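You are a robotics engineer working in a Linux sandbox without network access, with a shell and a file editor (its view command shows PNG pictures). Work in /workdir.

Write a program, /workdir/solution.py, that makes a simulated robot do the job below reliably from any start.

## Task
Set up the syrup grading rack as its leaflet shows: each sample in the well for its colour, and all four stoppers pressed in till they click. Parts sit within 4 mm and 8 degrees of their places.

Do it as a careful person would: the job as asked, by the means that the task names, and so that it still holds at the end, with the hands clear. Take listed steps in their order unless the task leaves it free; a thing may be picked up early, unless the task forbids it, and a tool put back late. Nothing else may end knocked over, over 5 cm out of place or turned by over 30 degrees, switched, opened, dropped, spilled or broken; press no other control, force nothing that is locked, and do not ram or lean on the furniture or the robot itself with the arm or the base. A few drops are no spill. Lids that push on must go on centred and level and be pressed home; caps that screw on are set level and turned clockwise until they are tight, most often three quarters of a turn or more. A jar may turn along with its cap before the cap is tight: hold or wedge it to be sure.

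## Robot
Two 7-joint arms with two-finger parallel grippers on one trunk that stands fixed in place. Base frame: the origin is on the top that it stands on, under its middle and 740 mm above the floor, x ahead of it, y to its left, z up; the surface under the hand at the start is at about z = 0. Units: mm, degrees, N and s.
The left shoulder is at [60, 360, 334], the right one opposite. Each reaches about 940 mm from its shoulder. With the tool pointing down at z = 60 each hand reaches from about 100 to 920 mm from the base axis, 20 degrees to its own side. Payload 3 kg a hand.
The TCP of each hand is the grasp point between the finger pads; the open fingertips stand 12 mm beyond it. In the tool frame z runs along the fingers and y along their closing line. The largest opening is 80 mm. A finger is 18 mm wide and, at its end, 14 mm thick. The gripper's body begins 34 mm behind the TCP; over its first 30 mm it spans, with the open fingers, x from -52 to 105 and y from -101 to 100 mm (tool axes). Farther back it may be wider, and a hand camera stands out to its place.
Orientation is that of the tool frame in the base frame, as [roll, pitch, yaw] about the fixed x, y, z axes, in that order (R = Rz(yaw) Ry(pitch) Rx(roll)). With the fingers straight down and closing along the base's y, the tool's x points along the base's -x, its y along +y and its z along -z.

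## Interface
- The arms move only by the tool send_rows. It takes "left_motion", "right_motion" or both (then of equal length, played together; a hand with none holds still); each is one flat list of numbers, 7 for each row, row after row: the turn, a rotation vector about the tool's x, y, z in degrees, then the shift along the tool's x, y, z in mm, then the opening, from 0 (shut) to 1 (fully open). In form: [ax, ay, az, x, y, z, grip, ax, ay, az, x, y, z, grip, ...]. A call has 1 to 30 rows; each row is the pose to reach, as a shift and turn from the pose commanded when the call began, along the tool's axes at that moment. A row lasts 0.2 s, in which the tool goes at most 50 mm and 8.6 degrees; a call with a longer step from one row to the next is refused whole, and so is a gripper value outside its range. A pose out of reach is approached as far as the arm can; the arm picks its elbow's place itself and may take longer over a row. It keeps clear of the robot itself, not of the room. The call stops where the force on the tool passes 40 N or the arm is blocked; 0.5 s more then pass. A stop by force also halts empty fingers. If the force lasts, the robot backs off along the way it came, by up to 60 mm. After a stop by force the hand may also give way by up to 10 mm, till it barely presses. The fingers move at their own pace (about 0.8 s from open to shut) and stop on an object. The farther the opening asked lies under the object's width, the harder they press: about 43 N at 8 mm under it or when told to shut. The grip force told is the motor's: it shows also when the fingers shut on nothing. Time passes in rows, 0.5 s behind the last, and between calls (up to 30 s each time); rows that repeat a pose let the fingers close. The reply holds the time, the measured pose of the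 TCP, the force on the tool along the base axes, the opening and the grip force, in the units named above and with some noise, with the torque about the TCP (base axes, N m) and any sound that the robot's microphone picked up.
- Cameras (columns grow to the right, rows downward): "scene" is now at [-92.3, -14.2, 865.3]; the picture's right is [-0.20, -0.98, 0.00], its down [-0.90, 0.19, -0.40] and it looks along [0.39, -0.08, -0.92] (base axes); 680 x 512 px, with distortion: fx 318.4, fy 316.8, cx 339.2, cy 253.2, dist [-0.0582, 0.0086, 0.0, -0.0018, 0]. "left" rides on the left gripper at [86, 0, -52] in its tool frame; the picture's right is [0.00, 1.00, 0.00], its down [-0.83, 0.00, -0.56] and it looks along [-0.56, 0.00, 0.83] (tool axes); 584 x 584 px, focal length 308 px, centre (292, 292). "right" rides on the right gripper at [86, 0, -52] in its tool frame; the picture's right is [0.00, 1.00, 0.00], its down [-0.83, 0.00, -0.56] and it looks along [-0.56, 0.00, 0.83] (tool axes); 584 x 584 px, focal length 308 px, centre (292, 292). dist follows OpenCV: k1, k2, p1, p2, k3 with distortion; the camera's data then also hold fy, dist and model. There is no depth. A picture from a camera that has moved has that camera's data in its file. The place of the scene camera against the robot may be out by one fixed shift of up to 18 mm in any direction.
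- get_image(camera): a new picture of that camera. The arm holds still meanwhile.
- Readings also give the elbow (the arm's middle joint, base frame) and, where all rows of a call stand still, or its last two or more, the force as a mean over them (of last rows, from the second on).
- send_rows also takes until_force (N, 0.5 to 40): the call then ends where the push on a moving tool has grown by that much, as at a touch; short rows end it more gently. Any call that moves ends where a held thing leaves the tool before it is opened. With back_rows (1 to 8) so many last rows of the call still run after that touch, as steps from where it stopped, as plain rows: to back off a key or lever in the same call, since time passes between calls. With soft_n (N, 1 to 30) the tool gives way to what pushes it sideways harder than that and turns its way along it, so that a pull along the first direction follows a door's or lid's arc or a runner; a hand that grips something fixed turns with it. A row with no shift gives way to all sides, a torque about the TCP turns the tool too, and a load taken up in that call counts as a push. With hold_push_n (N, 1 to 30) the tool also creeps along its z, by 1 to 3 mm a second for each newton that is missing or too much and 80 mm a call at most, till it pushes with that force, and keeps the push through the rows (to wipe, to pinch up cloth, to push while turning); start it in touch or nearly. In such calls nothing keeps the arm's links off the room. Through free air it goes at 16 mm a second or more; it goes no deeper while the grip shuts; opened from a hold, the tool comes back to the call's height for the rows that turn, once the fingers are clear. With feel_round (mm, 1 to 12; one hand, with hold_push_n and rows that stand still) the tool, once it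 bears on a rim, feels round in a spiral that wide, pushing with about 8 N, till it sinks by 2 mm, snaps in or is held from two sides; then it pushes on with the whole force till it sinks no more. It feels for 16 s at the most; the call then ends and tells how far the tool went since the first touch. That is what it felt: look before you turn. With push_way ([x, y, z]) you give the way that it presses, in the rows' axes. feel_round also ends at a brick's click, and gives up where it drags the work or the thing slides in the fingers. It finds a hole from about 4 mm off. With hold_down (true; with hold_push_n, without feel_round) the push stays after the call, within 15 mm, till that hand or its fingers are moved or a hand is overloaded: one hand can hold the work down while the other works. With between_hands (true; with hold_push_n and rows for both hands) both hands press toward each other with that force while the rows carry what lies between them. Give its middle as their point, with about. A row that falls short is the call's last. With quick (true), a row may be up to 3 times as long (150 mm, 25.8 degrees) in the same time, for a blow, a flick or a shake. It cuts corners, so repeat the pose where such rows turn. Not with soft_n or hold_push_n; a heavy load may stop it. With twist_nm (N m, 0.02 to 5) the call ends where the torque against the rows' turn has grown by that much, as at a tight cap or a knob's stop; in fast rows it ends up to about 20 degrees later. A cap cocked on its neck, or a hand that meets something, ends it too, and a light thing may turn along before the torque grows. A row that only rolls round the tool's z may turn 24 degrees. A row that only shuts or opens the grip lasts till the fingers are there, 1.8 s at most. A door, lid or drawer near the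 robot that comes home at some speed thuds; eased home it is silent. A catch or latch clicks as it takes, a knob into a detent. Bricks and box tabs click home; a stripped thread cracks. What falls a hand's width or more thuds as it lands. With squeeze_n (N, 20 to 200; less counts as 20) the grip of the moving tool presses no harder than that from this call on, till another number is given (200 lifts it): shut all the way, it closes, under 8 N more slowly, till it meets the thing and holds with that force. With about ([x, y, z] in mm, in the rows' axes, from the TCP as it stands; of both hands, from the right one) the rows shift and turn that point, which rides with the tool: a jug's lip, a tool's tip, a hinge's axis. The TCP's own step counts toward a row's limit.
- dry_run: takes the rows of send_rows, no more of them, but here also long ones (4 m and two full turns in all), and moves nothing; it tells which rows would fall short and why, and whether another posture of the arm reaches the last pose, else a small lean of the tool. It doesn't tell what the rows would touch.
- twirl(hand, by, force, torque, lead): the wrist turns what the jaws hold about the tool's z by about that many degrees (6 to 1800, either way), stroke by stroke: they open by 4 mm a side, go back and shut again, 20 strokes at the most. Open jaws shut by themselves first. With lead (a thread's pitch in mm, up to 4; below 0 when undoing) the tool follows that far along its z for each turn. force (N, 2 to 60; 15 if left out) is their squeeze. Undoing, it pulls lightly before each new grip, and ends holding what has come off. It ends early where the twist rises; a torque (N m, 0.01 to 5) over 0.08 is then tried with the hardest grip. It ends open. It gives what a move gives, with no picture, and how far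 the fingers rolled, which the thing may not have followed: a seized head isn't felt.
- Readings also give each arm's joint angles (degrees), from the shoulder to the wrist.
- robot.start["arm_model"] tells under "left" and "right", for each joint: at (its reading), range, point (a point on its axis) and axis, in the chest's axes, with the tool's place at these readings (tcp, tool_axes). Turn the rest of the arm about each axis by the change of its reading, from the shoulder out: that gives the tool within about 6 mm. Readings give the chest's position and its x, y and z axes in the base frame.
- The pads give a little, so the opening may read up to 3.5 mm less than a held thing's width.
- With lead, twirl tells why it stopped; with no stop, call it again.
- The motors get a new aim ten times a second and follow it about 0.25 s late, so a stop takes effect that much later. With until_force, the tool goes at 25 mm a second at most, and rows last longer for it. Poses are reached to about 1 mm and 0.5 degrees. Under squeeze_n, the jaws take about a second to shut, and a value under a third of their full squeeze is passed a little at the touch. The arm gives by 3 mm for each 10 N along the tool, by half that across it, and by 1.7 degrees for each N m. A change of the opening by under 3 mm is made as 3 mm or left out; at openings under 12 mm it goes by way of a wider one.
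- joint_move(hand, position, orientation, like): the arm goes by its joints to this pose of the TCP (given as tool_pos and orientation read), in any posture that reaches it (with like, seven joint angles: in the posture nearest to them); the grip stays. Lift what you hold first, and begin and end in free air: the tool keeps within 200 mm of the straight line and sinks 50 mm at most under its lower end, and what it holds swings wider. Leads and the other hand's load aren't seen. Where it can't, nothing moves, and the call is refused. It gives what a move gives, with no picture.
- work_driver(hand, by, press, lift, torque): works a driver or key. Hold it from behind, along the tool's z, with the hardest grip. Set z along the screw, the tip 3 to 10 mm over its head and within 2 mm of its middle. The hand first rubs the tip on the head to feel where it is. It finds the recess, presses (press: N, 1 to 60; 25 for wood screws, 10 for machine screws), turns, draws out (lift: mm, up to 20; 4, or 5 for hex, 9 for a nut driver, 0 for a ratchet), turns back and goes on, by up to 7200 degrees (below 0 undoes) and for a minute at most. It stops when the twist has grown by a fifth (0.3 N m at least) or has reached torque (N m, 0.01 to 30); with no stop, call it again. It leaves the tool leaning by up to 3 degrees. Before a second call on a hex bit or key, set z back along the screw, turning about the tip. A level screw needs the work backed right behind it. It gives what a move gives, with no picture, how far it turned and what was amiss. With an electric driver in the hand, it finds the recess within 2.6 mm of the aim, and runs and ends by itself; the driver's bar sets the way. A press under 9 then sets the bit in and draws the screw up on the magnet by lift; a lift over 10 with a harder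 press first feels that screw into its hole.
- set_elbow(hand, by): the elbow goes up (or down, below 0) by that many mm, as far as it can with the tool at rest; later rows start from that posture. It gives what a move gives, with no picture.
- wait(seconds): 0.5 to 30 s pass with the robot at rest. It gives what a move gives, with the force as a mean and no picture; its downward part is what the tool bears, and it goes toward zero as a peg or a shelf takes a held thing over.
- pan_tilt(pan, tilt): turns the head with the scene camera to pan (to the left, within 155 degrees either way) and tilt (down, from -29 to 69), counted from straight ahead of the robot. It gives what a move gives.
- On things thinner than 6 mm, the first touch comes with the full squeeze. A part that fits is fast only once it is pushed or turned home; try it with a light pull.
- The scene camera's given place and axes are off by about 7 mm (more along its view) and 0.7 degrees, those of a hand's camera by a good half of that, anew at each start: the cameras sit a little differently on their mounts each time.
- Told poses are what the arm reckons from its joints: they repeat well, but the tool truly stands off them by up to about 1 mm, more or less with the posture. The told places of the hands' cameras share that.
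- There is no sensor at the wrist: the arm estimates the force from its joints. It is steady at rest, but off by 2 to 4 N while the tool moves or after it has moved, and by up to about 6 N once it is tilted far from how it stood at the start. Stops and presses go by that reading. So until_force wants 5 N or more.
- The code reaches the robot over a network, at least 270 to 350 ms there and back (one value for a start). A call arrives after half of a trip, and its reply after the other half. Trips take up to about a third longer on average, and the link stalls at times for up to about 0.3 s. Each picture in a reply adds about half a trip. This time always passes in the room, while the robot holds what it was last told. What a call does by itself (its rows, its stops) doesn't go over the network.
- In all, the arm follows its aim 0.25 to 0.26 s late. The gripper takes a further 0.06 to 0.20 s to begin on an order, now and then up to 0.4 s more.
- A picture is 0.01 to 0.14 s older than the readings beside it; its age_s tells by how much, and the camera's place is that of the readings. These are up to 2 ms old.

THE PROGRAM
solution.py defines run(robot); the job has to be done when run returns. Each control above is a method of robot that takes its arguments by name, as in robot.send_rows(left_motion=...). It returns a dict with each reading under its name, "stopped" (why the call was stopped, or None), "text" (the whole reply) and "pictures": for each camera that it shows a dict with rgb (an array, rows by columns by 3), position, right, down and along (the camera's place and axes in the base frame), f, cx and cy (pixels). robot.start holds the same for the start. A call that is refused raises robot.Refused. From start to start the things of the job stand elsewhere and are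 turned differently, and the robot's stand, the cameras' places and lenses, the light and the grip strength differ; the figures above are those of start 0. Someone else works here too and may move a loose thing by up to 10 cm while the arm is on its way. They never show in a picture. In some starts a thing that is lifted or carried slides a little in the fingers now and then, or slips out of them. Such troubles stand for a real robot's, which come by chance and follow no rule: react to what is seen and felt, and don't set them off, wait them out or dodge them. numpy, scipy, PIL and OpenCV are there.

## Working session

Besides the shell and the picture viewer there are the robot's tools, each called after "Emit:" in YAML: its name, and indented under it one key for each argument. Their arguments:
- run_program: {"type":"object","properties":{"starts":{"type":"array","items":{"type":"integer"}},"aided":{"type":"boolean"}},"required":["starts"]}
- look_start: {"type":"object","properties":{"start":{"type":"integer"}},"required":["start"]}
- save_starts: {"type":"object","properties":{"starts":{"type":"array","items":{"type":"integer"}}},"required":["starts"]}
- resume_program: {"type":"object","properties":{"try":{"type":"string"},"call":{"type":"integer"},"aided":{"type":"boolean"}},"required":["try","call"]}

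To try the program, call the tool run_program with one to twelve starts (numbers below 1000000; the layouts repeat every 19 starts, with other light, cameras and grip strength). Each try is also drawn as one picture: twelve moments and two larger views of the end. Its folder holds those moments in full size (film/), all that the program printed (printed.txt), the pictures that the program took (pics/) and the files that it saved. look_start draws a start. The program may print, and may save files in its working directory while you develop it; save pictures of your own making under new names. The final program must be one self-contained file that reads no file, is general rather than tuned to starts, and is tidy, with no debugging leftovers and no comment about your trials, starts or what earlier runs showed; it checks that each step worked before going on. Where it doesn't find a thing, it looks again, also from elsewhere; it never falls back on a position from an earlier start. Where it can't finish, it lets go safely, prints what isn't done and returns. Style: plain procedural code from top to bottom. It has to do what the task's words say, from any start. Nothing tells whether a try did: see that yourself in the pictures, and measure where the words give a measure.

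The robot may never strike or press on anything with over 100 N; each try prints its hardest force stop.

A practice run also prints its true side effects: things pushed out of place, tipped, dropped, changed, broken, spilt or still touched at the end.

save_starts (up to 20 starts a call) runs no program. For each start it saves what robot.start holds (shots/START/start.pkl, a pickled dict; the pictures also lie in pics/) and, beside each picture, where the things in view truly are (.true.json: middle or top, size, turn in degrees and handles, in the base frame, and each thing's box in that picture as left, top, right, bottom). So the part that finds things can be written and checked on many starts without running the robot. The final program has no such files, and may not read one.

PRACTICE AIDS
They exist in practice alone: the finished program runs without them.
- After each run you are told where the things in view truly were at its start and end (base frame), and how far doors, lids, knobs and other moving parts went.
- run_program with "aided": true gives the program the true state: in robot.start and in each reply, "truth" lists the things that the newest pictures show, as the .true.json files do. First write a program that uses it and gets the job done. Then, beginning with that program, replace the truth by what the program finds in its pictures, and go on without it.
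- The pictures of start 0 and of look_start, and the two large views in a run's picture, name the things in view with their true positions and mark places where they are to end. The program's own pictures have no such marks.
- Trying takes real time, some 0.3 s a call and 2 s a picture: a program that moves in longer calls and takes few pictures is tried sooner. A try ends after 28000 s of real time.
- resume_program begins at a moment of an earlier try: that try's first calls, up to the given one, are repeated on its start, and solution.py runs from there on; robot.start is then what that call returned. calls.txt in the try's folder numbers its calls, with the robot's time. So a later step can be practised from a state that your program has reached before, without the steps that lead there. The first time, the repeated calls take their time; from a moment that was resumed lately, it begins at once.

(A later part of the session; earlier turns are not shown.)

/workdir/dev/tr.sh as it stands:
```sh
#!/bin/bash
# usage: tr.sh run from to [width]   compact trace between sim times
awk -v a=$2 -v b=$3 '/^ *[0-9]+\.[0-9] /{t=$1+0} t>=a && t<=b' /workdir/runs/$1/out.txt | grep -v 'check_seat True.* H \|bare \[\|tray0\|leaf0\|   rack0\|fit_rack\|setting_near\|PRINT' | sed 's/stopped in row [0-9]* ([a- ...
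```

Emit:
run_program:
  starts: [38,45,51,52,54,22]
  aided: true

```text
start 38: the program ran to its end; ended at 779 s after 390 calls; force stops 0; side effects: none; picture: runs/022_start38/film.png
truly, at the start (base frame, mm): grading rack middle [356.0, -76.0, 20.0], turned -85.0 degrees; golden syrup sample middle [389.0, 161.0, 43.0], turned -129.0 degrees; amber syrup sample middle [117.0, 190.0, 37.0], turned -129.0 degrees; dark syrup sample middle [342.0, 262.0, 43.0], turned -13.0 degrees; very dark syrup sample middle [283.0, 163.0, 43.0], turned -95.0 degrees; hydrometer middle [349.0, -365.0, 72.0], turned -93.0 degrees; backing plate middle [414.0, -369.0, 51.0], turned -93.0 degrees; stopper middle [231.0, -210.0, 12.0], turned -139.0 degrees; stopper middle [199.0, -292.0, 12.0], turned 153.0 degrees; stopper middle [296.0, -416.0, 18.0], turned 41.0 degrees; syrup grading leaflet middle [590.0, -174.0, 133.0], turned -89.0 degrees; stopper tray middle [346.0, -365.0, 15.0], turned -93.0 degrees; sample tray middle [331.0, 187.0, 6.0], turned -86.0 degrees
truly, at the end (base frame, mm): grading rack middle [356.0, -76.0, 20.0], turned -85.0 degrees; golden syrup sample middle [334.0, 28.0, 53.0], turned -85.0 degrees; amber syrup sample middle [339.0, -27.0, 53.0], turned -175.0 degrees; dark syrup sample middle [345.0, -83.0, 53.0], turned 5.0 degrees; very dark syrup sample middle [350.0, -136.0, 53.0], turned -85.0 degrees; hydrometer middle [355.0, -188.0, 82.0], turned -94.0 degrees; backing plate middle [381.0, -52.0, 61.0], turned -85.0 degrees; stopper middle [339.0, -27.0, 91.0], turned -147.0 degrees; stopper middle [345.0, -83.0, 91.0], turned 161.0 degrees; stopper middle [350.0, -136.0, 91.0], turned 80.0 degrees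; stopper middle [334.0, 28.0, 91.0], turned 55.0 degrees; sample tray middle [331.0, 187.0, 6.0], turned -86.0 degrees; green t-shirt middle [409.0, 412.0, 32.0], its own corners (two of the hem, then the upper outer ends) [[405.0, 491.0, 1.0], [413.0, 419.0, 1.0], [311.0, 363.0, 1.0], [486.0, 467.0, 1.0]], the middle of its top edge [387.0, 328.0, 5.0], 21% lying open; syrup grading leaflet middle [590.0, -174.0, 133.0], turned -89.0 degrees
the golden sample: the sample doesn't go in
the rack is set up

start 45: the program ran to its end; ended at 5887 s after 2402 calls; force stops 0; side effects: none; picture: runs/022_start45/film.png
truly, at the start (base frame, mm): grading rack middle [309.0, -125.0, 20.0], turned -15.0 degrees; golden syrup sample middle [289.0, 42.0, 43.0], turned 128.0 degrees; amber syrup sample middle [186.0, 111.0, 37.0], turned 3.0 degrees; dark syrup sample middle [396.0, 152.0, 43.0], turned 93.0 degrees; very dark syrup sample middle [372.0, 95.0, 43.0], turned -112.0 degrees; hydrometer middle [335.0, -469.0, 72.0], turned -89.0 degrees; backing plate middle [398.0, -468.0, 51.0], turned -89.0 degrees; stopper middle [333.0, -412.0, 18.0], turned -75.0 degrees; stopper middle [299.0, -467.0, 18.0], turned 29.0 degrees; syrup grading leaflet middle [592.0, -212.0, 133.0], turned -88.0 degrees; sample tray middle [355.0, 86.0, 6.0], turned -89.0 degrees; stopper tray middle [332.0, -469.0, 15.0], turned -89.0 degrees; green t-shirt middle [409.0, 312.0, 32.0], its own corners (two of the hem, then the upper outer ends) [[405.0, 391.0, 1.0], [413.0, 319.0, 1.0], [311.0, 263.0, 1.0], [486.0, 367.0, 1.0]], the middle of its top edge [387.0, 228.0, 5.0], 21% lying open
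truly, at the end (base frame, mm): grading rack middle [309.0, -125.0, 20.0], turned -15.0 degrees; golden syrup sample middle [319.0, -1.0, 26.0], turned 91.0 degrees; amber syrup sample middle [258.0, -123.0, 53.0], turned -15.0 degrees; dark syrup sample middle [312.0, -137.0, 53.0], turned 165.0 degrees; very dark syrup sample middle [444.0, 153.0, 26.0], turned -179.0 degrees; hydrometer middle [335.0, -469.0, 72.0], turned -89.0 degrees; backing plate middle [398.0, -468.0, 51.0], turned -89.0 degrees; stopper middle [333.0, -412.0, 18.0], turned -75.0 degrees; stopper middle [299.0, -467.0, 18.0], turned 29.0 degrees; stopper middle [244.0, -513.0, 18.0], turned -24.0 degrees; sample tray middle [355.0, 86.0, 6.0], turned -89.0 degrees; syrup grading leaflet middle [592.0, -212.0, 133.0], turned -88.0 degrees
le at [ 312. -136.    6.]
the dark sample: neither hand gets at the sample at [ 312. -136.    7.]
the dark sample: neither hand gets at the sample at [ 312. -136.    6.]
the dark sample: neither hand gets at the sample at [ 312. -136.    6.]
the dark sample: neither hand gets at the sample at [ 312. -136.    6.]
the dark sample: neither hand gets at the sample at [ 312. -136.    6.]
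the dark sample: neither hand gets at the sample at [ 312. -136.    6.]
the very dark sample: no sample for it is in sight
the very dark sample: no sample for it is in sight
the very dark sample: no sample for it is in sight
the very dark sample: no sample for it is in sight
the very dark sample: no sample for it is in sight
the very dark sample: no sample for it is in sight
the hydrometer: neither hand gets at the hydrometer at [ 336. -469.    6.]
the hydrometer: neither hand gets at the hydrometer at [ 336. -470.    5.]
the hydrometer: neither hand gets at the hydrometer at [ 336. -469.    6.]
the hydrometer: neither hand gets at the hydrometer at [ 336. -469.    5.]
the hydrometer: neither hand gets at the hydrometer at [ 336. -468.    5.]
the hydrometer: neither hand gets at the hydrometer at [ 336. -470.    6.]
the hydrometer: neither hand gets at the hydrometer at [ 335. -468.    6.]
the hydrometer: neither hand gets at the hydrometer at [ 336. -470.    6.]
the hydrometer: neither hand gets at the hydrometer at [ 336. -469.    6.]
the hydrometer: neither hand gets at the hydrometer at [ 336. -470.    6.]
the backing plate: neither hand gets at the plate at [ 401. -467.    6.]
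the backing plate: neither hand gets at the plate at [ 401. -467.    5.]
the backing plate: neither hand gets at the plate at [ 401. -468.    5.]
the backing plate: neither hand gets at the plate at [ 401. -467.    6.]
the backing plate: neither hand gets at the plate at [ 401. -467.    5.]
the backing plate: neither hand gets at the plate at [ 401. -467.    5.]
the backing plate: neither hand gets at the plate at [ 401. -467.    6.]
the backing plate: neither hand gets at the plate at [ 401. -467.    5.]
the backing plate: neither hand gets at the plate at [ 401. -468.    6.]
the backing plate: neither hand gets at the plate at [ 401. -467.    5.]
not done: the golden sample, the amber sample, the dark sample, the very dark sample, the stopper of the golden sample, the stopper of the amber sample, the stopper of the dark sample, the stopper of the very dark sample, the hydrometer, the backing plate

start 51: the program ran to its end; ended at 725 s after 376 calls; force stops 0; side effects: none; picture: runs/022_start51/film.png
truly, at the start (base frame, mm): grading rack middle [307.0, 142.0, 20.0], turned -9.0 degrees; golden syrup sample middle [376.0, 361.0, 43.0], turned 127.0 degrees; amber syrup sample middle [264.0, 410.0, 43.0], turned -90.0 degrees; dark syrup sample middle [318.0, 411.0, 43.0], turned 23.0 degrees; very dark syrup sample middle [269.0, 296.0, 43.0], turned 60.0 degrees; hydrometer middle [333.0, -150.0, 72.0], turned -90.0 degrees; backing plate middle [396.0, -150.0, 51.0], turned -90.0 degrees; stopper middle [239.0, -13.0, 12.0], turned 155.0 degrees; stopper middle [188.0, -267.0, 12.0], turned 101.0 degrees; stopper middle [250.0, -126.0, 18.0], turned 39.0 degrees; stopper middle [209.0, -187.0, 11.0], turned 92.0 degrees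; syrup grading leaflet middle [575.0, 140.0, 133.0], turned -88.0 degrees; sample tray middle [314.0, 371.0, 6.0], turned -83.0 degrees; stopper tray middle [330.0, -150.0, 15.0], turned -90.0 degrees
truly, at the end (base frame, mm): grading rack middle [307.0, 142.0, 20.0], turned -9.0 degrees; golden syrup sample middle [202.0, 147.0, 53.0], turned 171.0 degrees; amber syrup sample middle [256.0, 139.0, 53.0], turned -99.0 degrees; dark syrup sample middle [311.0, 130.0, 53.0], turned 81.0 degrees; very dark syrup sample middle [365.0, 122.0, 53.0], turned 81.0 degrees; hydrometer middle [415.0, 114.0, 82.0], turned -87.0 degrees; backing plate middle [288.0, 173.0, 61.0], turned -8.0 degrees; stopper middle [256.0, 139.0, 91.0], turned 140.0 degrees; stopper middle [311.0, 130.0, 91.0], turned 87.0 degrees; stopper middle [202.0, 147.0, 91.0], turned 46.0 degrees; stopper middle [365.0, 122.0, 91.0], turned -141.0 degrees; syrup grading leaflet middle [575.0, 140.0, 133.0], turned -88.0 degrees; sample tray middle [315.0, 371.0, 6.0], turned -83.0 degrees; stopper tray middle [330.0, -150.0, 15.0], turned -90.0 degrees
the rack is set up

start 52: the program ran to its end; ended at 700 s after 367 calls; force stops 0; side effects: none; picture: runs/022_start52/film.png
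truly, at the start (base frame, mm): grading rack middle [328.0, -8.0, 20.0], turned -152.0 degrees; golden syrup sample middle [353.0, 236.0, 43.0], turned 152.0 degrees; amber syrup sample middle [273.0, 332.0, 43.0], turned 51.0 degrees; dark syrup sample middle [374.0, 317.0, 43.0], turned 147.0 degrees; very dark syrup sample middle [287.0, 233.0, 43.0], turned -148.0 degrees; hydrometer middle [333.0, -250.0, 72.0], turned -90.0 degrees; backing plate middle [396.0, -250.0, 51.0], turned -90.0 degrees; stopper middle [315.0, -185.0, 18.0], turned -37.0 degrees; stopper middle [190.0, -190.0, 15.0], turned -98.0 degrees; stopper middle [270.0, -276.0, 18.0], turned 180.0 degrees; stopper middle [164.0, -189.0, 12.0], turned 58.0 degrees; syrup grading leaflet middle [588.0, 14.0, 133.0], turned -92.0 degrees; sample tray middle [328.0, 300.0, 6.0], turned -87.0 degrees; stopper tray middle [330.0, -250.0, 15.0], turned -90.0 degrees; green t-shirt middle [410.0, 512.0, 32.0], its own corners (two of the hem, then the upper outer ends) [[405.0, 591.0, 1.0], [413.0, 519.0, 1.0], [311.0, 463.0, 1.0], [486.0, 566.0, 1.0]], the middle of its top edge [387.0, 428.0, 5.0], 21% lying open
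truly, at the end (base frame, mm): grading rack middle [328.0, -8.0, 20.0], turned -152.0 degrees; golden syrup sample middle [416.0, 51.0, 53.0], turned 117.0 degrees; amber syrup sample middle [366.0, 25.0, 53.0], turned 28.0 degrees; dark syrup sample middle [319.0, 0.0, 53.0], turned 117.0 degrees; very dark syrup sample middle [269.0, -24.0, 53.0], turned -152.0 degrees; hydrometer middle [224.0, -49.0, 82.0], turned -88.0 degrees; backing plate middle [361.0, -23.0, 61.0], turned -152.0 degrees; stopper middle [416.0, 51.0, 91.0], turned -36.0 degrees; stopper middle [269.0, -24.0, 91.0], turned -79.0 degrees; stopper middle [366.0, 25.0, 91.0], turned -168.0 degrees; stopper middle [319.0, 0.0, 91.0], turned 55.0 degrees; stopper tray middle [329.0, -249.0, 15.0], turned -90.0 degrees; syrup grading leaflet middle [588.0, 14.0, 133.0], turned -92.0 degrees
the rack is set up

start 54: the program ran to its end; ended at 994 s after 487 calls; force stops 0; side effects: none; picture: runs/022_start54/film.png
truly, at the start (base frame, mm): grading rack middle [319.0, -139.0, 20.0], turned -143.0 degrees; golden syrup sample middle [352.0, 23.0, 43.0], turned 142.0 degrees; amber syrup sample middle [147.0, 142.0, 37.0], turned 105.0 degrees; dark syrup sample middle [406.0, 97.0, 43.0], turned -170.0 degrees; very dark syrup sample middle [260.0, 74.0, 43.0], turned 128.0 degrees; hydrometer middle [339.0, -441.0, 72.0], turned -88.0 degrees; backing plate middle [404.0, -439.0, 51.0], turned -88.0 degrees; stopper middle [471.0, -341.0, 15.0], turned 119.0 degrees; stopper middle [275.0, -417.0, 18.0], turned -178.0 degrees; syrup grading leaflet middle [575.0, -200.0, 133.0], turned -89.0 degrees; stopper tray middle [336.0, -441.0, 15.0], turned -88.0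 degrees; sample tray middle [330.0, 95.0, 6.0], turned -90.0 degrees
truly, at the end (base frame, mm): grading rack middle [319.0, -139.0, 20.0], turned -143.0 degrees; golden syrup sample middle [394.0, -66.0, 53.0], turned 128.0 degrees; amber syrup sample middle [351.0, -100.0, 53.0], turned 127.0 degrees; dark syrup sample middle [307.0, -132.0, 53.0], turned -143.0 degrees; very dark syrup sample middle [264.0, -165.0, 53.0], turned 127.0 degrees; hydrometer middle [223.0, -197.0, 82.0], turned -124.0 degrees; backing plate middle [354.0, -147.0, 61.0], turned -143.0 degrees; stopper middle [307.0, -132.0, 91.0], turned 176.0 degrees; stopper middle [394.0, -66.0, 91.0], turned 174.0 degrees; stopper middle [264.0, -165.0, 91.0], turned 133.0 degrees; stopper middle [351.0, -100.0, 91.0], turned 22.0 degrees; syrup grading leaflet middle [576.0, -201.0, 133.0], turned -88.0 degrees; sample tray middle [330.0, 95.0, 6.0], turned -90.0 degrees
the backing plate: the plate isn't home
the rack is set up

start 22: the program ran to its end; ended at 592 s after 325 calls; force stops 0; side effects: none; picture: runs/022_start22/film.png
truly, at the start (base frame, mm): grading rack middle [327.0, 74.0, 20.0], turned -125.0 degrees; golden syrup sample middle [412.0, 266.0, 43.0], turned 57.0 degrees; amber syrup sample middle [285.0, 410.0, 43.0], turned 80.0 degrees; dark syrup sample middle [337.0, 359.0, 43.0], turned -89.0 degrees; very dark syrup sample middle [344.0, 418.0, 43.0], turned 112.0 degrees; hydrometer middle [345.0, -215.0, 72.0], turned -89.0 degrees; backing plate middle [408.0, -214.0, 51.0], turned -89.0 degrees; stopper middle [321.0, -129.0, 18.0], turned -167.0 degrees; stopper middle [209.0, -247.0, 12.0], turned 84.0 degrees; stopper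 middle [257.0, -225.0, 18.0], turned -106.0 degrees; stopper middle [197.0, -187.0, 12.0], turned -96.0 degrees; syrup grading leaflet middle [589.0, 96.0, 133.0], turned -92.0 degrees; stopper tray middle [342.0, -215.0, 15.0], turned -89.0 degrees; sample tray middle [348.0, 345.0, 6.0], turned -94.0 degrees
truly, at the end (base frame, mm): grading rack middle [327.0, 74.0, 20.0], turned -125.0 degrees; golden syrup sample middle [377.0, 167.0, 53.0], turned 56.0 degrees; amber syrup sample middle [345.0, 122.0, 53.0], turned 55.0 degrees; dark syrup sample middle [315.0, 77.0, 53.0], turned -125.0 degrees; very dark syrup sample middle [284.0, 32.0, 53.0], turned 55.0 degrees; hydrometer middle [253.0, -12.0, 82.0], turned -91.0 degrees; backing plate middle [361.0, 78.0, 61.0], turned -125.0 degrees; stopper middle [377.0, 167.0, 91.0], turned -166.0 degrees; stopper middle [284.0, 32.0, 91.0], turned 78.0 degrees; stopper middle [345.0, 122.0, 91.0], turned -115.0 degrees; stopper middle [315.0, 77.0, 91.0], turned -101.0 degrees; stopper tray middle [342.0, -215.0, 15.0], turned -89.0 degrees; syrup grading leaflet middle [589.0, 96.0, 133.0], turned -92.0 degrees
the rack is set up
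```

```bash
cd /workdir; dev/tr.sh 022_start45 0 420 230 | head -120
```

```text
#0 #1 #2 #3 #4 #5 #6 #7 #8 #9 #10  47.5 calibrate [309.2 -123.6 0 345.1] [0 -2.1 5.7 -0.4 -0.2 -0.3]
#11 #12 #13  66.7 calibrate [308 -124.3 0 345 ] [-0.1 -0.4 -6.5 -0.2 -0 -0.2]
 66.7 take_stock True
 plat0 [400.4 -466.9 6.2] t2 s0.86 err[0.5 1.1 0.2] t2 backin
 samp0 [288.1 42 6.5] t0 s0.65 err[-0.9 -0 0 ] t0 golden
 samp1 [185 111.6 0.4] t0 s0.59 err[-1 0.6 -0.1] t0 amber 
 samp2 [395.7 152.2 7.1] t0 s0.59 err[-0.3 0.2 0.6] t0 dark s
 samp3 [371.3 95 7 ] t0 s0.58 err[-0.7 0 0.5] t0 very d
 hydr0 [335.4 -468.1 5.6] t0 s0.73 err[0.2 0.9 -0.9] t0 hydrom
 stop0 [333.6 -411.7 21.5] t0 s0.82 err[0.6 0.3 -1.5] t0 stoppe
 stop0 [299.4 -466.3 21.3] t0 s0.78 err[0.4 0.7 -1.7] t0 stoppe
 stop0 [244.8 -513.7 20.5] t0 s0.71 err[0.8 -0.7 -2.5] t0 stoppe
 stop0 [163.7 -479.3 15.6] t0 s0.70 err[0.7 0.7 -1.4] t0 stoppe
 66.7 STEP ('sample', 0) call 35
 66.7 plan_for samp0 [288.1 42 6.5] t0 s0.65 err[-0.9 -0 0 ] t0 golden left coarse in_rack c16 g[288.1 42 53.5 -141.1 0 ] o48.0 a0 s[204.3 -108.3 63 -104.9 -0 ]
#14 #15 #16  99.8 relocate samp0 [288 41.9 5.9] t0 s0.65 err[-1 -0.1 -0.6] t0 golden
 99.8 prepare left fine in_rack c16 g[288 41.9 52.9 -141.5 0 ] o48.0 a0 s[204.3 -108.3 63 -104.9 -0 ]
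 110.2 take [287.8 42.4 107.3 -141.4 0 ] F[0.1, -0.3, -2.0] M[-0.22, -0.03, -0.08] w30.0 
 110.2 SEND : the held thing left the tool; the commanded pose is now the measured one
 111.6 SETBACK in put_in_rack the left arm didn't get to [204 -108 111 -105 -0.] (: the held thing left the tool; the commanded pose is now the measured one)
#17 #18 #19 #20 #21 #22 #23 #24  144.4 take_stock False
 plat0 [400.6 -467 5.8] t2 s0.88 err[0.7 0.9 -0.2] t2 backin
 samp1 [184.9 111.5 0.4] t0 s0.59 err[-1.1 0.5 -0.1] t0 amber 
 samp2 [396 152 6.9] t0 s0.58 err[-0 0 0.4] t0 dark s
 samp3 [371.4 94.9 6.9] t0 s0.58 err[-0.6 0.9 0.4] t0 very d
 hydr0 [335.7 -469.1 5.8] t1 s0.71 err[0.4 0.5 -0.8] t0 hydrom
 stop0 [333.7 -411.6 21.8] t0 s0.82 err[0.7 0.4 -1.2] t0 stoppe
 stop0 [299.6 -466.4 21.6] t0 s0.81 err[0.6 0.6 -1.4] t0 stoppe
 stop0 [245 -513.4 21 ] t0 s0.72 err[1 -0.4 -2 ] t0 stoppe
 stop0 [163.8 -479.4 15.6] t0 s0.71 err[0.8 0.6 -1.4] t0 stoppe
#25 #26 #27 #28 #29 #30 #31 #32  183.4 take_stock False
 plat0 [400.7 -467.2 5.6] t2 s0.88 err[0.7 0.8 -0.5] t2 backin
 samp1 [184.9 111.5 0.3] t0 s0.60 err[-1.1 0.5 -0.2] t0 amber 
 samp2 [395.9 152.2 6.9] t0 s0.59 err[-0.1 0.2 0.4] t0 dark s
 samp3 [371.6 94.9 6.7] t0 s0.59 err[-0.4 0.9 0.2] t0 very d
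 hydr0 [335.8 -469 5.7] t0 s0.72 err[0.5 0.5 -0.8] t0 hydrom
 stop0 [299.5 -466.5 21.2] t0 s0.83 err[0.5 0.5 -1.8] t0 stoppe
 stop0 [333.7 -411.7 21.8] t0 s0.82 err[0.7 0.3 -1.2] t0 stoppe
 stop0 [245 -513.4 21 ] t0 s0.70 err[1 -0.4 -2 ] t0 stoppe
 stop0 [163.6 -479.7 14.9] t0 s0.69 err[0.6 0.3 -2.1] t0 stoppe
 183.4 STEP ('sample', 0) call 94
#33 #34 #35 #36 #37 #38 #39 #40  228.8 take_stock False
 plat0 [400.7 -467 5.9] t2 s0.87 err[0.7 1 -0.1] t2 backin
 samp2 [396 152.1 6.8] t0 s0.60 err[0 0.1 0.3] t0 dark s
 samp1 [185 111.6 0.3] t0 s0.59 err[-1 0.6 -0.2] t0 amber 
 samp3 [371.5 95 6.8] t0 s0.58 err[-0.5 1 0.3] t0 very d
 hydr0 [335.9 -469.9 6.4] t1 s0.69 err[0.5 0.3 -0.1] t0 hydrom
 stop0 [333.8 -411.9 21.3] t0 s0.82 err[0.8 0.1 -1.7] t0 stoppe
 stop0 [299.6 -466.4 21.4] t0 s0.81 err[0.6 0.6 -1.6] t0 stoppe
 stop0 [245 -513.2 21.1] t0 s0.71 err[1 -0.2 -1.9] t0 stoppe
 stop0 [163.8 -479.4 15.3] t0 s0.70 err[0.8 0.6 -1.7] t0 stoppe
#41 #42 #43 #44 #45 #46 #47 #48  268.4 take_stock False
 plat0 [400.7 -467.2 5.9] t2 s0.88 err[0.8 0.8 -0.1] t2 backin
 samp1 [185 111.7 0.2] t0 s0.62 err[-1 0.7 -0.3] t0 amber 
 samp2 [396 152.2 6.7] t0 s0.60 err[-0 0.2 0.2] t0 dark s
 samp3 [371.7 95 6.6] t0 s0.59 err[-0.3 1 0.1] t0 very d
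 hydr0 [335.8 -469.1 6 ] t1 s0.70 err[0.6 0.5 -0.5] t0 hydrom
 stop0 [299.6 -466.6 20.9] t0 s0.82 err[0.6 0.4 -2.1] t0 stoppe
 stop0 [333.8 -411.8 21.5] t0 s0.81 err[0.8 0.2 -1.5] t0 stoppe
 stop0 [245.2 -513.2 21 ] t0 s0.69 err[1.2 -0.2 -2 ] t0 stoppe
 stop0 [163.8 -479.5 15.1] t0 s0.67 err[0.8 0.5 -1.9] t0 stoppe
 268.4 STEP ('sample', 0) call 132
#49 #50 #51 #52 #53 #54 #55 #56  314.9 take_stock False
 plat0 [400.9 -467.3 5.2] t2 s0.86 err[1 0.7 -0.8] t2 backin
 samp2 [396.1 152.1 6.6] t0 s0.59 err[0.1 0.1 0.1] t0 dark s
 samp1 [185.1 111.5 0.3] t0 s0.58 err[-0.9 0.5 -0.2] t0 amber 
 samp3 [371.5 94.9 6.8] t0 s0.57 err[-0.5 0.9 0.3] t0 very d
 hydr0 [336.1 -470.2 6.1] t1 s0.69 err[0.7 0 -0.4] t0 hydrom
 stop0 [333.9 -411.8 21.5] t0 s0.82 err[0.9 0.2 -1.5] t0 stoppe
 stop0 [299.6 -466.7 20.9] t0 s0.82 err[0.6 0.3 -2.1] t0 stoppe
 stop0 [245 -514 20.2] t0 s0.72 err[1 -1 -2.8] t0 stoppe
 stop0 [163.6 -479.7 15 ] t0 s0.69 err[0.6 0.3 -2 ] t0 stoppe
#57 #58 #59 #60 #61 #62 #63 #64  353.9 take_stock False
 plat0 [400.7 -467.3 5.8] t2 s0.85 err[0.9 0.7 -0.2] t2 backin
 samp2 [395.9 152.2 6.7] t0 s0.60 err[-0.1 0.2 0.2] t0 dark s
 samp1 [184.9 111.5 0.3] t0 s0.59 err[-1.1 0.5 -0.2] t0 amber 
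 samp3 [371.7 94.8 6.5] t0 s0.58 err[-0.3 0.8 -0 ] t0 very d
 hydr0 [335.8 -468.9 5.5] t0 s0.70 err[0.6 0.4 -1 ] t0 hydrom
 stop0 [299.6 -466.9 20.7] t0 s0.83 err[0.6 0.1 -2.3] t0 stoppe
 stop0 [333.8 -411.9 21.5] t0 s0.81 err[0.8 0.1 -1.5] t0 stoppe
 stop0 [245.1 -513.9 20.4] t0 s0.70 err[1.1 -0.9 -2.6] t0 stoppe
 stop0 [163.6 -479.7 15.1] t0 s0.68 err[0.6 0.3 -1.9] t0 stoppe
 353.9 STEP ('sample', 0) call 170
#65 #66 #67 #68 #69 #70 #71 #72  401.1 take_stock False
 plat0 [400.6 -467.3 5.6] t2 s0.88 err[0.7 0.7 -0.4] t2 backin
 samp2 [395.9 152.1 6.7] t0 s0.59 err[-0.1 0.1 0.2] t0 dark s
 samp1 [184.9 111.5 0.4] t0 s0.58 err[-1.1 0.5 -0.1] t0 amber 
 samp3 [371.3 94.9 6.9] t0 s0.57 err[-0.7 0.9 0.4] t0 very d
 hydr0 [335.7 -468.6 5.4] t0 s0.70 err[0.4 0.5 -1.1] t0 hydrom
 stop0 [333.7 -411.9 21.6] t0 s0.82 err[0.7 0.1 -1.4] t0 stoppe
 stop0 [299.4 -466.7 21.1] t0 s0.80 err[0.4 0.3 -1.9] t0 stoppe
 stop0 [244.9 -513.8 20.8] t0 s0.71 err[0.9 -0.8 -2.2] t0 stoppe
 stop0 [163.6 -479.7 15.1] t0 s0.70 err[0.6 0.3 -1.9] t0 stoppe
#73 #74 #75 
```

View /workdir/runs/022_start45/film.png

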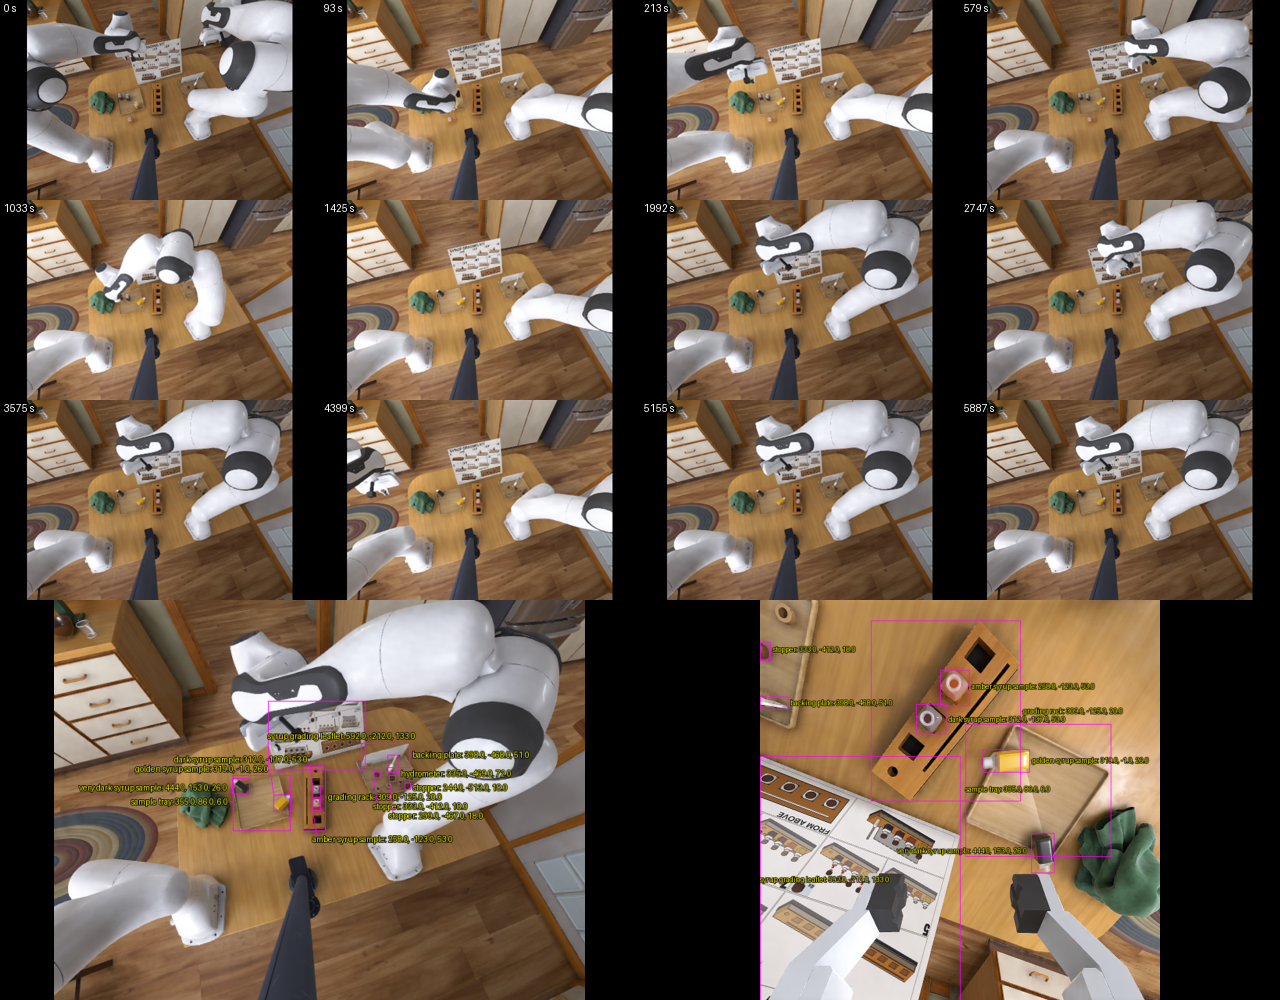

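```bash
cd /workdir; grep -v '^          \|look [0-9]*$\|take_stock\|fit_rack' runs/022_start45/out.txt | sed 's/  */ /g' | awk '$1>800' | cut -c1-200 | head -120
```

```text
 861.8 STEP ('sample', 0) call 398
 861.8 PRINT the golden sample: no sample for it is in sight
 948.1 STEP ('sample', 1) call 436
 948.1 plan_for samp1 [184.9 111.5 0.4] t0 s0.60 err[-1.1 0.5 -0.1] t0 amber right coarse in_rack c23 g[186.4 111.6 49.1 182.9 -12. ] o48.0 a0 s[ 259. -122.9 65. 165.1 -12. ]
 989.3 relocate samp1 [185. 112.8 -0.9] t0 s0.60 err[-1. 1.8 -1.4] t0 amber 
 989.3 prepare right fine in_rack c22 g[186. 112.8 47.1 181.7 -6. ] o48.0 a0 s[ 258.5 -122.8 64.2 165.1 -6. ]
 999.9 take [185.7 112.7 102.3 181.9 -5.8] F[0.5, -0.5, -1.8] M[0.13, 0.17, -0.02] w30.0 
1004.6 look_at_load samp1 [ 257.6 -122.5 62.8] t0 s0.60 err[-0.3 0.4 -0.7] t1 amber 
1004.6 setting_near [ 258.9 -121.7 64.2 165.1 -6. ]
1011.5 lower [ 258.7 -122.3 62.9 165.1 -5.9] F[-2.2, -0.9, 1.4] M[0.04, -0.07, -0.06] w30.0 stopped in row 22 (right hand): F
1015.6 check_seat True samp1 [ 259.3 -120.8 16.3] t0 s0.60 H err[ 1.3 2.2 -0.2] t0 amber 
1015.6 STEP ('sample', 2) call 464
1015.6 plan_for samp2 [395.9 152.2 6.9] t0 s0.60 err[-0.1 0.2 0.4] t0 dark s right coarse in_rack c19 g[395.9 152.2 53.9 92. 0. ] o48.0 a0 s[ 311.2 -135.5 63.3 165.1 -0. ]
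1036.9 relocate samp2 [397.6 153. 5.4] t0 s0.60 err[ 1.6 1. -1.1] t0 dark s
1036.9 prepare right fine in_rack c19 g[397.6 153. 52.4 92.1 0. ] o48.0 a0 s[ 311.2 -135.5 63.3 165.1 0. ]
1047.1 take [398.3 152. 107.3 92.1 -0.4] F[-1.0, 0.7, -1.9] M[-0.21, 0.01, 0.06] w30.0 
1052.1 look_at_load samp2 [ 311.5 -135.4 64.6] t0 s0.60 err[-1.7 0.7 0.1] t0 dark s
1052.1 setting_near [ 311. -135.7 63.3 165.1 0. ]
1057.0 lower [ 310.9 -136.2 85.7 165.1 -0.2] F[-1.9, 0.2, 2.2] M[-0.34, -0.05, -0.02] w30.0 stopped in row 11 (right hand): F
1061.3 feel_round [ 310. -136.6 63.1 165.3 0.3] F[0.3, -1.1, -0.9] M[-0.08, 0.18, 0.35] w30.0 the right tool went since the first touch: [-0.7, -0.5, -22.4] stopped in row 3 (right hand): it sank and 
1065.2 check_seat True samp2 [ 312.5 -135.3 16.3] t0 s0.60 H err[ 0.5 1.6 -0.2] t0 dark s
1065.2 STEP ('sample', 3) call 492
1065.2 plan_for samp3 [371.6 94.9 6.7] t0 s0.58 err[-0.4 0.9 0.2] t0 very d left coarse in_rack c14 g[ 371.6 94.9 53.7 -199.8 0. ] o48.0 a0 s[ 364.2 -149.8 63.3 -194.9 -0. ]
1091.1 relocate samp3 [371.7 94.8 5.8] t0 s0.58 err[-0.3 0.8 -0.7] t0 very d
1091.1 prepare left fine in_rack c14 g[ 371.7 94.8 52.8 -202.3 0. ] o48.0 a0 s[ 364.2 -149.8 63.3 -194.9 -0. ]
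1101.2 take [ 372. 95.3 107.7 -202.6 -0.1] F[3.3, 1.8, -1.2] M[-0.22, 0.24, 0.18] w30.0 
1101.2 SEND heard: thud stopped in row 6 (left hand): the held thing left the tool; the commanded pose is now the measured one
1103.2 SETBACK in put_in_rack the left arm didn't get to [ 364. -150. 111. -195. -0.] (stopped in row 6 (left hand): the held thing left the tool; the commanded pose is now the measured one)
1103.2 PRINT the very dark sample: the left arm didn't get to [ 364. -150. 111. -195. -0.] (stopped in row 6 (left hand): the held thing left the tool; the commanded pose is now the measured one)
1138.9 check_seat True samp1 [ 258.4 -122.2 16.3] t0 s0.60 H err[ 0.4 0.8 -0.2] t0 amber 
1138.9 check_seat True samp2 [ 311.7 -136.7 16.3] t0 s0.60 H err[-0.3 0.3 -0.2] t0 dark s
1177.7 check_seat True samp1 [ 258.4 -122.1 16.3] t0 s0.60 H err[ 0.4 0.8 -0.2] t0 amber 
1177.7 check_seat True samp2 [ 311.8 -136.7 16.3] t0 s0.60 H err[-0.2 0.3 -0.2] t0 dark s
1177.7 STEP ('sample', 3) call 553
1177.7 PRINT the very dark sample: no sample for it is in sight
1223.7 check_seat True samp1 [ 258.3 -122.2 16.3] t0 s0.60 H err[ 0.3 0.8 -0.2] t0 amber 
1223.7 check_seat True samp2 [ 311.7 -136.7 16.3] t0 s0.60 H err[-0.3 0.2 -0.2] t0 dark s
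1263.7 check_seat True samp1 [ 258.4 -122.1 16.3] t0 s0.60 H err[ 0.4 0.8 -0.2] t0 amber 
1263.7 check_seat True samp2 [ 311.8 -136.6 16.3] t0 s0.60 H err[-0.2 0.3 -0.2] t0 dark s
1263.7 STEP ('sample', 3) call 591
1263.7 PRINT the very dark sample: no sample for it is in sight
1311.8 check_seat True samp1 [ 258.3 -122.2 16.3] t0 s0.60 H err[ 0.2 0.8 -0.2] t0 amber 
1311.8 check_seat True samp2 [ 311.7 -136.7 16.3] t0 s0.60 H err[-0.3 0.2 -0.2] t0 dark s
1351.4 check_seat True samp1 [ 257.9 -122.1 16.3] t0 s0.60 H err[-0.1 0.9 -0.2] t0 amber 
1351.4 check_seat True samp2 [ 311.7 -136.6 16.3] t0 s0.60 H err[-0.3 0.3 -0.2] t0 dark s
1351.4 STEP ('sample', 3) call 629
1351.4 PRINT the very dark sample: no sample for it is in sight
1398.2 check_seat False samp1 [ 252.7 -121.4 16.3] t0 s0.60 R err[-5.4 1.6 -0.2] t0 amber 
1398.2 check_seat True samp2 [ 310.4 -136.5 16.3] t0 s0.60 H err[-1.6 0.5 -0.1] t0 dark s
1437.9 check_seat True samp2 [ 310.7 -137.8 16. ] t0 s0.60 H err[-1.3 -0.8 -0.4] t0 dark s
1437.9 STEP ('sample', 1) call 667
1437.9 PRINT the amber sample: no sample for it is in sight
1489.1 check_seat False samp2 [ 311.3 -140.1 16.1] t0 s0.60 R err[-0.7 -3.1 -0.3] t0 dark s
1529.9 STEP ('sample', 1) call 705
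1529.9 PRINT the amber sample: no sample for it is in sight
1621.4 STEP ('sample', 1) call 743
1621.4 plan_for samp1 [ 257.8 -122.4 5.6] t0 s0.36 err[ -0.2 0.6 -10.9] t0 amber right coarse in_rack c33 g[ 255.2 -122. 55.2 172.7 22. ] o48.0 a0 s[-123.1 -121.1 66.1 171.7 22. ]
1651.7 DRY right : row 22, 23, 24, 25, 26, 27, 28, 29, 30 (row 22: the arm would meet the robot's body; short by 34.0 mm and 0.0 
1651.7 plan_for samp1 [ 257.8 -122.4 5.6] t0 s0.36 err[ -0.2 0.6 -10.9] t0 amber right coarse in_rack c47 g[ 259.3 -122.6 54.3 -7.3 12. ] o48.0 a0 s[-120.3 -120. 65.1 81.7 12. ]
1657.9 DRY right : row 20, 21, 22, 23, 24, 25, 26, 27, 28, 29, 30 (row 20: the arm would meet the robot's body; short by 13.0 mm and 2.0 
1657.9 plan_for samp1 [ 257.8 -122.4 5.6] t0 s0.36 err[ -0.2 0.6 -10.9] t0 amber right coarse in_rack c60 g[ 254.1 -121.9 55.8 172.7 33. ] o48.0 a0 s[-124.3 -120.9 66.7 171.7 33. ]
1664.5 DRY right : row 20, 21, 22, 23, 24, 25, 26, 27, 28, 29, 30 (row 20: the arm would meet the robot's body; short by 14.0 mm and 0.0 
1664.5 plan_for samp1 [ 257.8 -122.4 5.6] t0 s0.36 err[ -0.2 0.6 -10.9] t0 amber right coarse in_rack c70 g[ 260.4 -122.7 63.2 -7.3 22. ] o48.0 a0 s[-123.1 -121.1 74.1 171.7 22. ]
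1671.9 DRY right : row 15, 16, 17, 18, 19, 20, 21, 22, 23, 24, 25, 26, 27, 28, 29, 30 (row 15: the arm would meet the robot's body; short by 7.0 mm and 3.0 
1671.9 plan_for samp1 [ 257.8 -122.4 5.6] t0 s0.36 err[ -0.2 0.6 -10.9] t0 amber right fine in_rack c62 g[ 259.2 -122.6 61.9 172.7 -9. ] o48.0 a0 s[-120.7 -122.9 72.8 81.7 -9. ]
1700.9 SETBACK in relocate the sample isn't at [ 258. -122. 6.]
1700.9 PRINT the amber sample: the sample isn't at [ 258. -122. 6.]
1777.7 STEP ('sample', 1) call 806
1777.7 PRINT the amber sample: no sample for it is in sight
1872.8 STEP ('sample', 1) call 844
1872.8 PRINT the amber sample: no sample for it is in sight
1966.3 STEP ('sample', 1) call 882
1966.3 PRINT the amber sample: no sample for it is in sight
2061.9 STEP ('sample', 1) call 920
2061.9 PRINT the amber sample: no sample for it is in sight
2156.7 STEP ('sample', 1) call 958
2156.7 PRINT the amber sample: no sample for it is in sight
2253.8 STEP ('sample', 1) call 996
2253.8 PRINT the amber sample: no sample for it is in sight
2344.1 STEP ('sample', 2) call 1034
2344.1 SETBACK in plan_for neither hand gets at the sample at [ 312. -136. 6.]
2344.1 PRINT the dark sample: neither hand gets at the sample at [ 312. -136. 6.]
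2446.0 STEP ('sample', 2) call 1072
2446.0 SETBACK in plan_for neither hand gets at the sample at [ 312. -136. 6.]
2446.0 PRINT the dark sample: neither hand gets at the sample at [ 312. -136. 6.]
2549.3 STEP ('sample', 2) call 1110
2549.3 SETBACK in plan_for neither hand gets at the sample at [ 312. -136. 6.]
2549.3 PRINT the dark sample: neither hand gets at the sample at [ 312. -136. 6.]
2648.9 STEP ('sample', 2) call 1148
2648.9 SETBACK in plan_for neither hand gets at the sample at [ 312. -136. 7.]
2648.9 PRINT the dark sample: neither hand gets at the sample at [ 312. -136. 7.]
2750.0 STEP ('sample', 2) call 1186
2750.0 SETBACK in plan_for neither hand gets at the sample at [ 312. -136. 6.]
2750.0 PRINT the dark sample: neither hand gets at the sample at [ 312. -136. 6.]
2850.8 STEP ('sample', 2) call 1224
2850.8 SETBACK in plan_for neither hand gets at the sample at [ 312. -136. 6.]
2850.8 PRINT the dark sample: neither hand gets at the sample at [ 312. -136. 6.]
2952.7 STEP ('sample', 2) call 1262
2952.7 SETBACK in plan_for neither hand gets at the sample at [ 312. -136. 6.]
2952.7 PRINT the dark sample: neither hand gets at the sample at [ 312. -136. 6.]
3055.4 STEP ('sample', 2) call 1300
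3055.4 SETBACK in plan_for neither hand gets at the sample at [ 312. -136. 6.]
3055.4 PRINT the dark sample: neither hand gets at the sample at [ 312. -136. 6.]
3157.3 STEP ('sample', 2) call 1338
3157.3 SETBACK in plan_for neither hand gets at the sample at [ 312. -136. 6.]
3157.3 PRINT the dark sample: neither hand gets at the sample at [ 312. -136. 6.]
3260.0 STEP ('sample', 3) call 1376
3260.0 PRINT the very dark sample: no sample for it is in sight
3357.5 STEP ('sample', 3) call 1414
3357.5 PRINT the very dark sample: no sample for it is in sight
3454.5 STEP ('sample', 3) call 1452
3454.5 PRINT the very dark sample: no sample for it is in sight
3553.8 STEP ('sample', 3) call 1490
3553.8 PRINT the very dark sample: no sample for it is in sight
3643.3 STEP ('sample', 3) call 1528
3643.3 PRINT the very dark sample: no sample for it is in sight
3740.2 STEP ('sample', 3) call 1566
3740.2 PRINT the very dark sample: no sample for it is in sight
3834.2 STEP ('hydrometer', 0) call 1604
3834.2 SETBACK in plan_for neither hand gets at the hydrometer at [ 336. -469. 6.]
```

```bash
cd /workdir; dev/tr.sh 022_start38 60 150 200 | grep -v '^ [a-z]*[0-9] ' | head -40; echo; awk '/STEP \(.plate/{f=1} f' runs/022_start54/out.txt | grep -v '^          \|look [0-9]*$\|check_seat True.* H \|take_stock' | sed 's/  */ /g' | cut -c1-190 | head -30; echo; grep fit_rack runs/022_start45/out.txt | awk '$1>1100 && $1<1650' | sed 's/  */ /g' | cut -c1-110 | awk '{if($1!=t){n=0} t=$1; if(n++<2)print}'
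```

```text
#12 #13  66.3 calibrate [356.5 -75.4 0 275.3] [1 0.3 0.5 0.3 -0.2 -0.2]
 66.3 take_stock True
 66.3 STEP ('sample', 0) call 35
 66.3 plan_for samp0 [389.9 160.7 4.7] t0 s0.64 err[0.9 -0.3 -1.8] t0 golden right coarse in_rack c14 g[389.9 160.7 51.7 142.3 0 ] o48.0 a0 s[334.5 27.3 63 185.3 0 ]
#14 #15 #16  100.9 relocate samp0 [389.6 159.6 5.9] t0 s0.64 err[0.6 -1.4 -0.6] t0 golden
 100.9 prepare right fine in_rack c14 g[389.6 159.6 52.9 141 0 ] o48.0 a0 s[334.5 27.3 63 185.3 -0 ]
 111.5 take [388.9 159.9 107.8 140.7 0.3] F[-0.3, -2.6, -2.0] M[0.26, -0.23, -0.02] w18.6 
#17  115.7 look_at_load samp0 [334.5 27.5 64.7] t0 s0.64 err[0.6 -0.5 26.2] t0 golden
 120.3 lower [335.6 27.2 89 185.4 -0.1] F[0.3, -0.9, 1.4] M[0.02, -0.11, -0.02] w18.6 : F
 127.4 feel_round [336.8 25.7 89.5 185.6 0.1] F[-0.5, -0.1, 1.2] M[0.02, -0.24, 0.09] w18.6 the right tool went since the first touch: [1.5, -2.0, 0.5] : it sank and bears again, or is held from two s
#18  129.7 look_at_load samp0 [335.2 26.4 64.6] t0 s0.64 err[1.3 -0.6 30.1] t1 golden
 133.8 lower [335.5 27.9 93.1 185.1 0.1] F[0.4, -0.5, 1.6] M[0.06, -0.02, -0.02] w18.4 : F

 831.9 STEP ('plate', 0) call 398
 831.9 plan_for plat0 [ 404.3 -438.8 5.2] t0 s0.83 err[ 0.3 0.2 -0.8] t0 backin right coarse in_rack c21 g[ 404.3 -438.8 81.2 92.2 0. ] o22.0 a0 s[ 352.9 -146.7 92. 37.4 -0. ]
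 851.0 relocate plat0 [ 403. -438. 7.7] t0 s0.83 err[-0.9 1.1 1.7] t0 backin
 851.0 prepare right fine in_rack c21 g[ 403. -438. 83.7 92.3 0. ] o22.0 a0 s[ 352.9 -146.7 92. 37.4 -0. ]
 861.0 take [ 402.9 -438.1 138.2 92.3 -0.1] F[-0.6, 0.6, -2.3] M[-0.13, 0.09, -0.07] w4.0 
 865.5 look_at_load plat0 [ 375.9 -178.2 63.1] t0 s0.83 err[1.9 0.8 2.1] t0 backin
 865.5 fit_rack rack0 [ 318.5 -138.9 0. ] t0 s0.85 err[-0.5 0.1 0. ] t0 gradin
 865.5 setting_near [ 352.8 -146.6 92. 37.5 -0. ]
 871.4 lower [ 353.7 -146.1 115.1 37.6 0.4] F[0.5, -1.3, -1.8] M[0.06, 0.14, -0.16] w4.0 stopped in row 12 (right hand): F
 875.2 feel_round [ 353.8 -146.1 105.4 37.3 2. ] F[1.8, -1.1, -0.4] M[-0.01, 0.19, -0.01] w4.0 the right tool went since the first touch: [0.1, 0.6, -7.1] stopped in row 3 (right hand): it s
 876.7 lower [ 354.1 -145.8 105.3 37.3 1.9] F[2.2, -0.8, -1.3] M[-0.09, 0.32, -0.08] w4.0 stopped in row 3 (right hand): F
 882.9 check_seat True plat0 [ 344.8 -152.8 28.9] t7 s0.83 R err[ 0.3 -0.3 0.5] t7 backin
 882.9 SETBACK in put_in_rack the plate isn't home
 882.9 PRINT the backing plate: the plate isn't home
 915.5 fit_rack rack0 [ 318.6 -139.3 0. ] t0 s0.65 err[-0.4 -0.3 0. ] t0 gradin
 915.5 check_seat True plat0 [ 344.4 -153. 29.3] t7 s0.83 R err[-0. -0.5 0.9] t7 backin
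 915.5 STEP ('plate', 0) call 445
 915.5 plan_for plat0 [ 344.4 -153. 29.3] t7 s0.83 R err[-0. -0.5 0.9] t7 backin left coarse in_rack c31 g[ 345.6 -152.1 118.9 -142.6 -12. ] o22.0 a0 s[ 345. -153.2 105.1 -142.6 -4.7]
 932.3 relocate plat0 [ 344.1 -154.5 28. ] t7 s0.83 R err[-0.5 -1.6 -0.4] t7 backin
 932.3 prepare left fine in_rack c30 g[ 345.6 -153.4 105.6 -142.8 -12. ] o13.0 a0 s[ 346.4 -152.1 93.3 -142.6 -4.6]
 942.3 take [ 345.8 -153.8 160.2 -142.7 -12. ] F[-0.7, 1.4, -1.0] M[-0.16, -0.13, -0.02] w4.0 
 943.9 look_at_load plat0 [ 377.5 -179.5 63.7] t1 s0.83 err[-0.9 -0.2 -0.3] t0 backin
 943.9 fit_rack rack0 [ 319.1 -139.5 0. ] t0 s0.72 err[ 0.1 -0.5 0. ] t0 gradin
 943.9 setting_near [ 346.8 -152.4 93.3 -142.8 -4.6]
 952.0 lower [ 346.6 -152.8 93.5 -142.8 -4.6] F[0.1, 1.3, 0.4] M[0.04, 0.05, 0.27] w4.0 stopped in row 23 (left hand): F
 992.8 fit_rack rack0 [ 318.6 -139.2 0. ] t0 s0.64 err[-0.4 -0.2 0. ] t0 gradin
 992.8 PRINT the rack is set up

1138.9 fit_rack rack0 [ 309. -123.9 0.3] t0 s0.75 err[-0.1 1. 0.3] t0 gradin
1177.7 fit_rack rack0 [ 308.9 -124. 0.3] t0 s0.73 err[-0.1 1. 0.3] t0 gradin
1223.7 fit_rack rack0 [ 308.9 -123.9 0.3] t0 s0.74 err[-0.1 1. 0.3] t0 gradin
1263.7 fit_rack rack0 [ 308.9 -123.9 0.3] t0 s0.74 err[-0.1 1.1 0.3] t0 gradin
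1311.8 fit_rack rack0 [ 308.9 -124. 0.3] t0 s0.72 err[-0.1 1. 0.3] t0 gradin
1351.4 fit_rack rack0 [ 308.7 -123.9 0.3] t0 s0.67 err[-0.4 1.1 0.3] t0 gradin
1398.2 fit_rack rack0 [ 306.8 -123.7 0.3] t0 s0.58 err[-2.2 1.3 0.3] t0 gradin
1437.9 fit_rack rack0 [ 303.8 -123.9 0.3] t0 s0.40 err[-5.2 1.1 0.4] t0 gradin
1437.9 fit_rack rack0 [ 309. -123.9 0. ] t0 s0.66 err[-0. 1.1 0. ] t0 gradin
1489.1 fit_rack rack0 [ 310.3 -127. 0. ] t0 s0.27 err[ 1.3 -2. 0.1] t0 gradin
1489.1 fit_rack rack0 [ 309. -124.1 0. ] t0 s0.67 err[-0. 0.9 0. ] t0 gradin
1529.9 fit_rack rack0 [ 309.9 -123.6 0. ] t0 s0.16 err[0.9 1.4 0.1] t0 gradin
1529.9 fit_rack rack0 [ 309. -124. 0.] t0 s0.65 err[0. 1. 0.] t0 gradin
1580.8 fit_rack rack0 [ 310.1 -124.8 0. ] t0 s0.13 err[1.1 0.2 0.2] t0 gradin
1580.8 fit_rack rack0 [ 308.9 -124.1 0. ] t0 s0.68 err[-0.1 0.9 0. ] t0 gradin
1621.4 fit_rack rack0 [ 306.8 -123.5 0. ] t0 s0.08 err[-2.2 1.5 0.3] t0 gradin
1621.4 fit_rack rack0 [ 309. -124. 0.] t0 s0.65 err[-0. 1. 0.] t0 gradin
```

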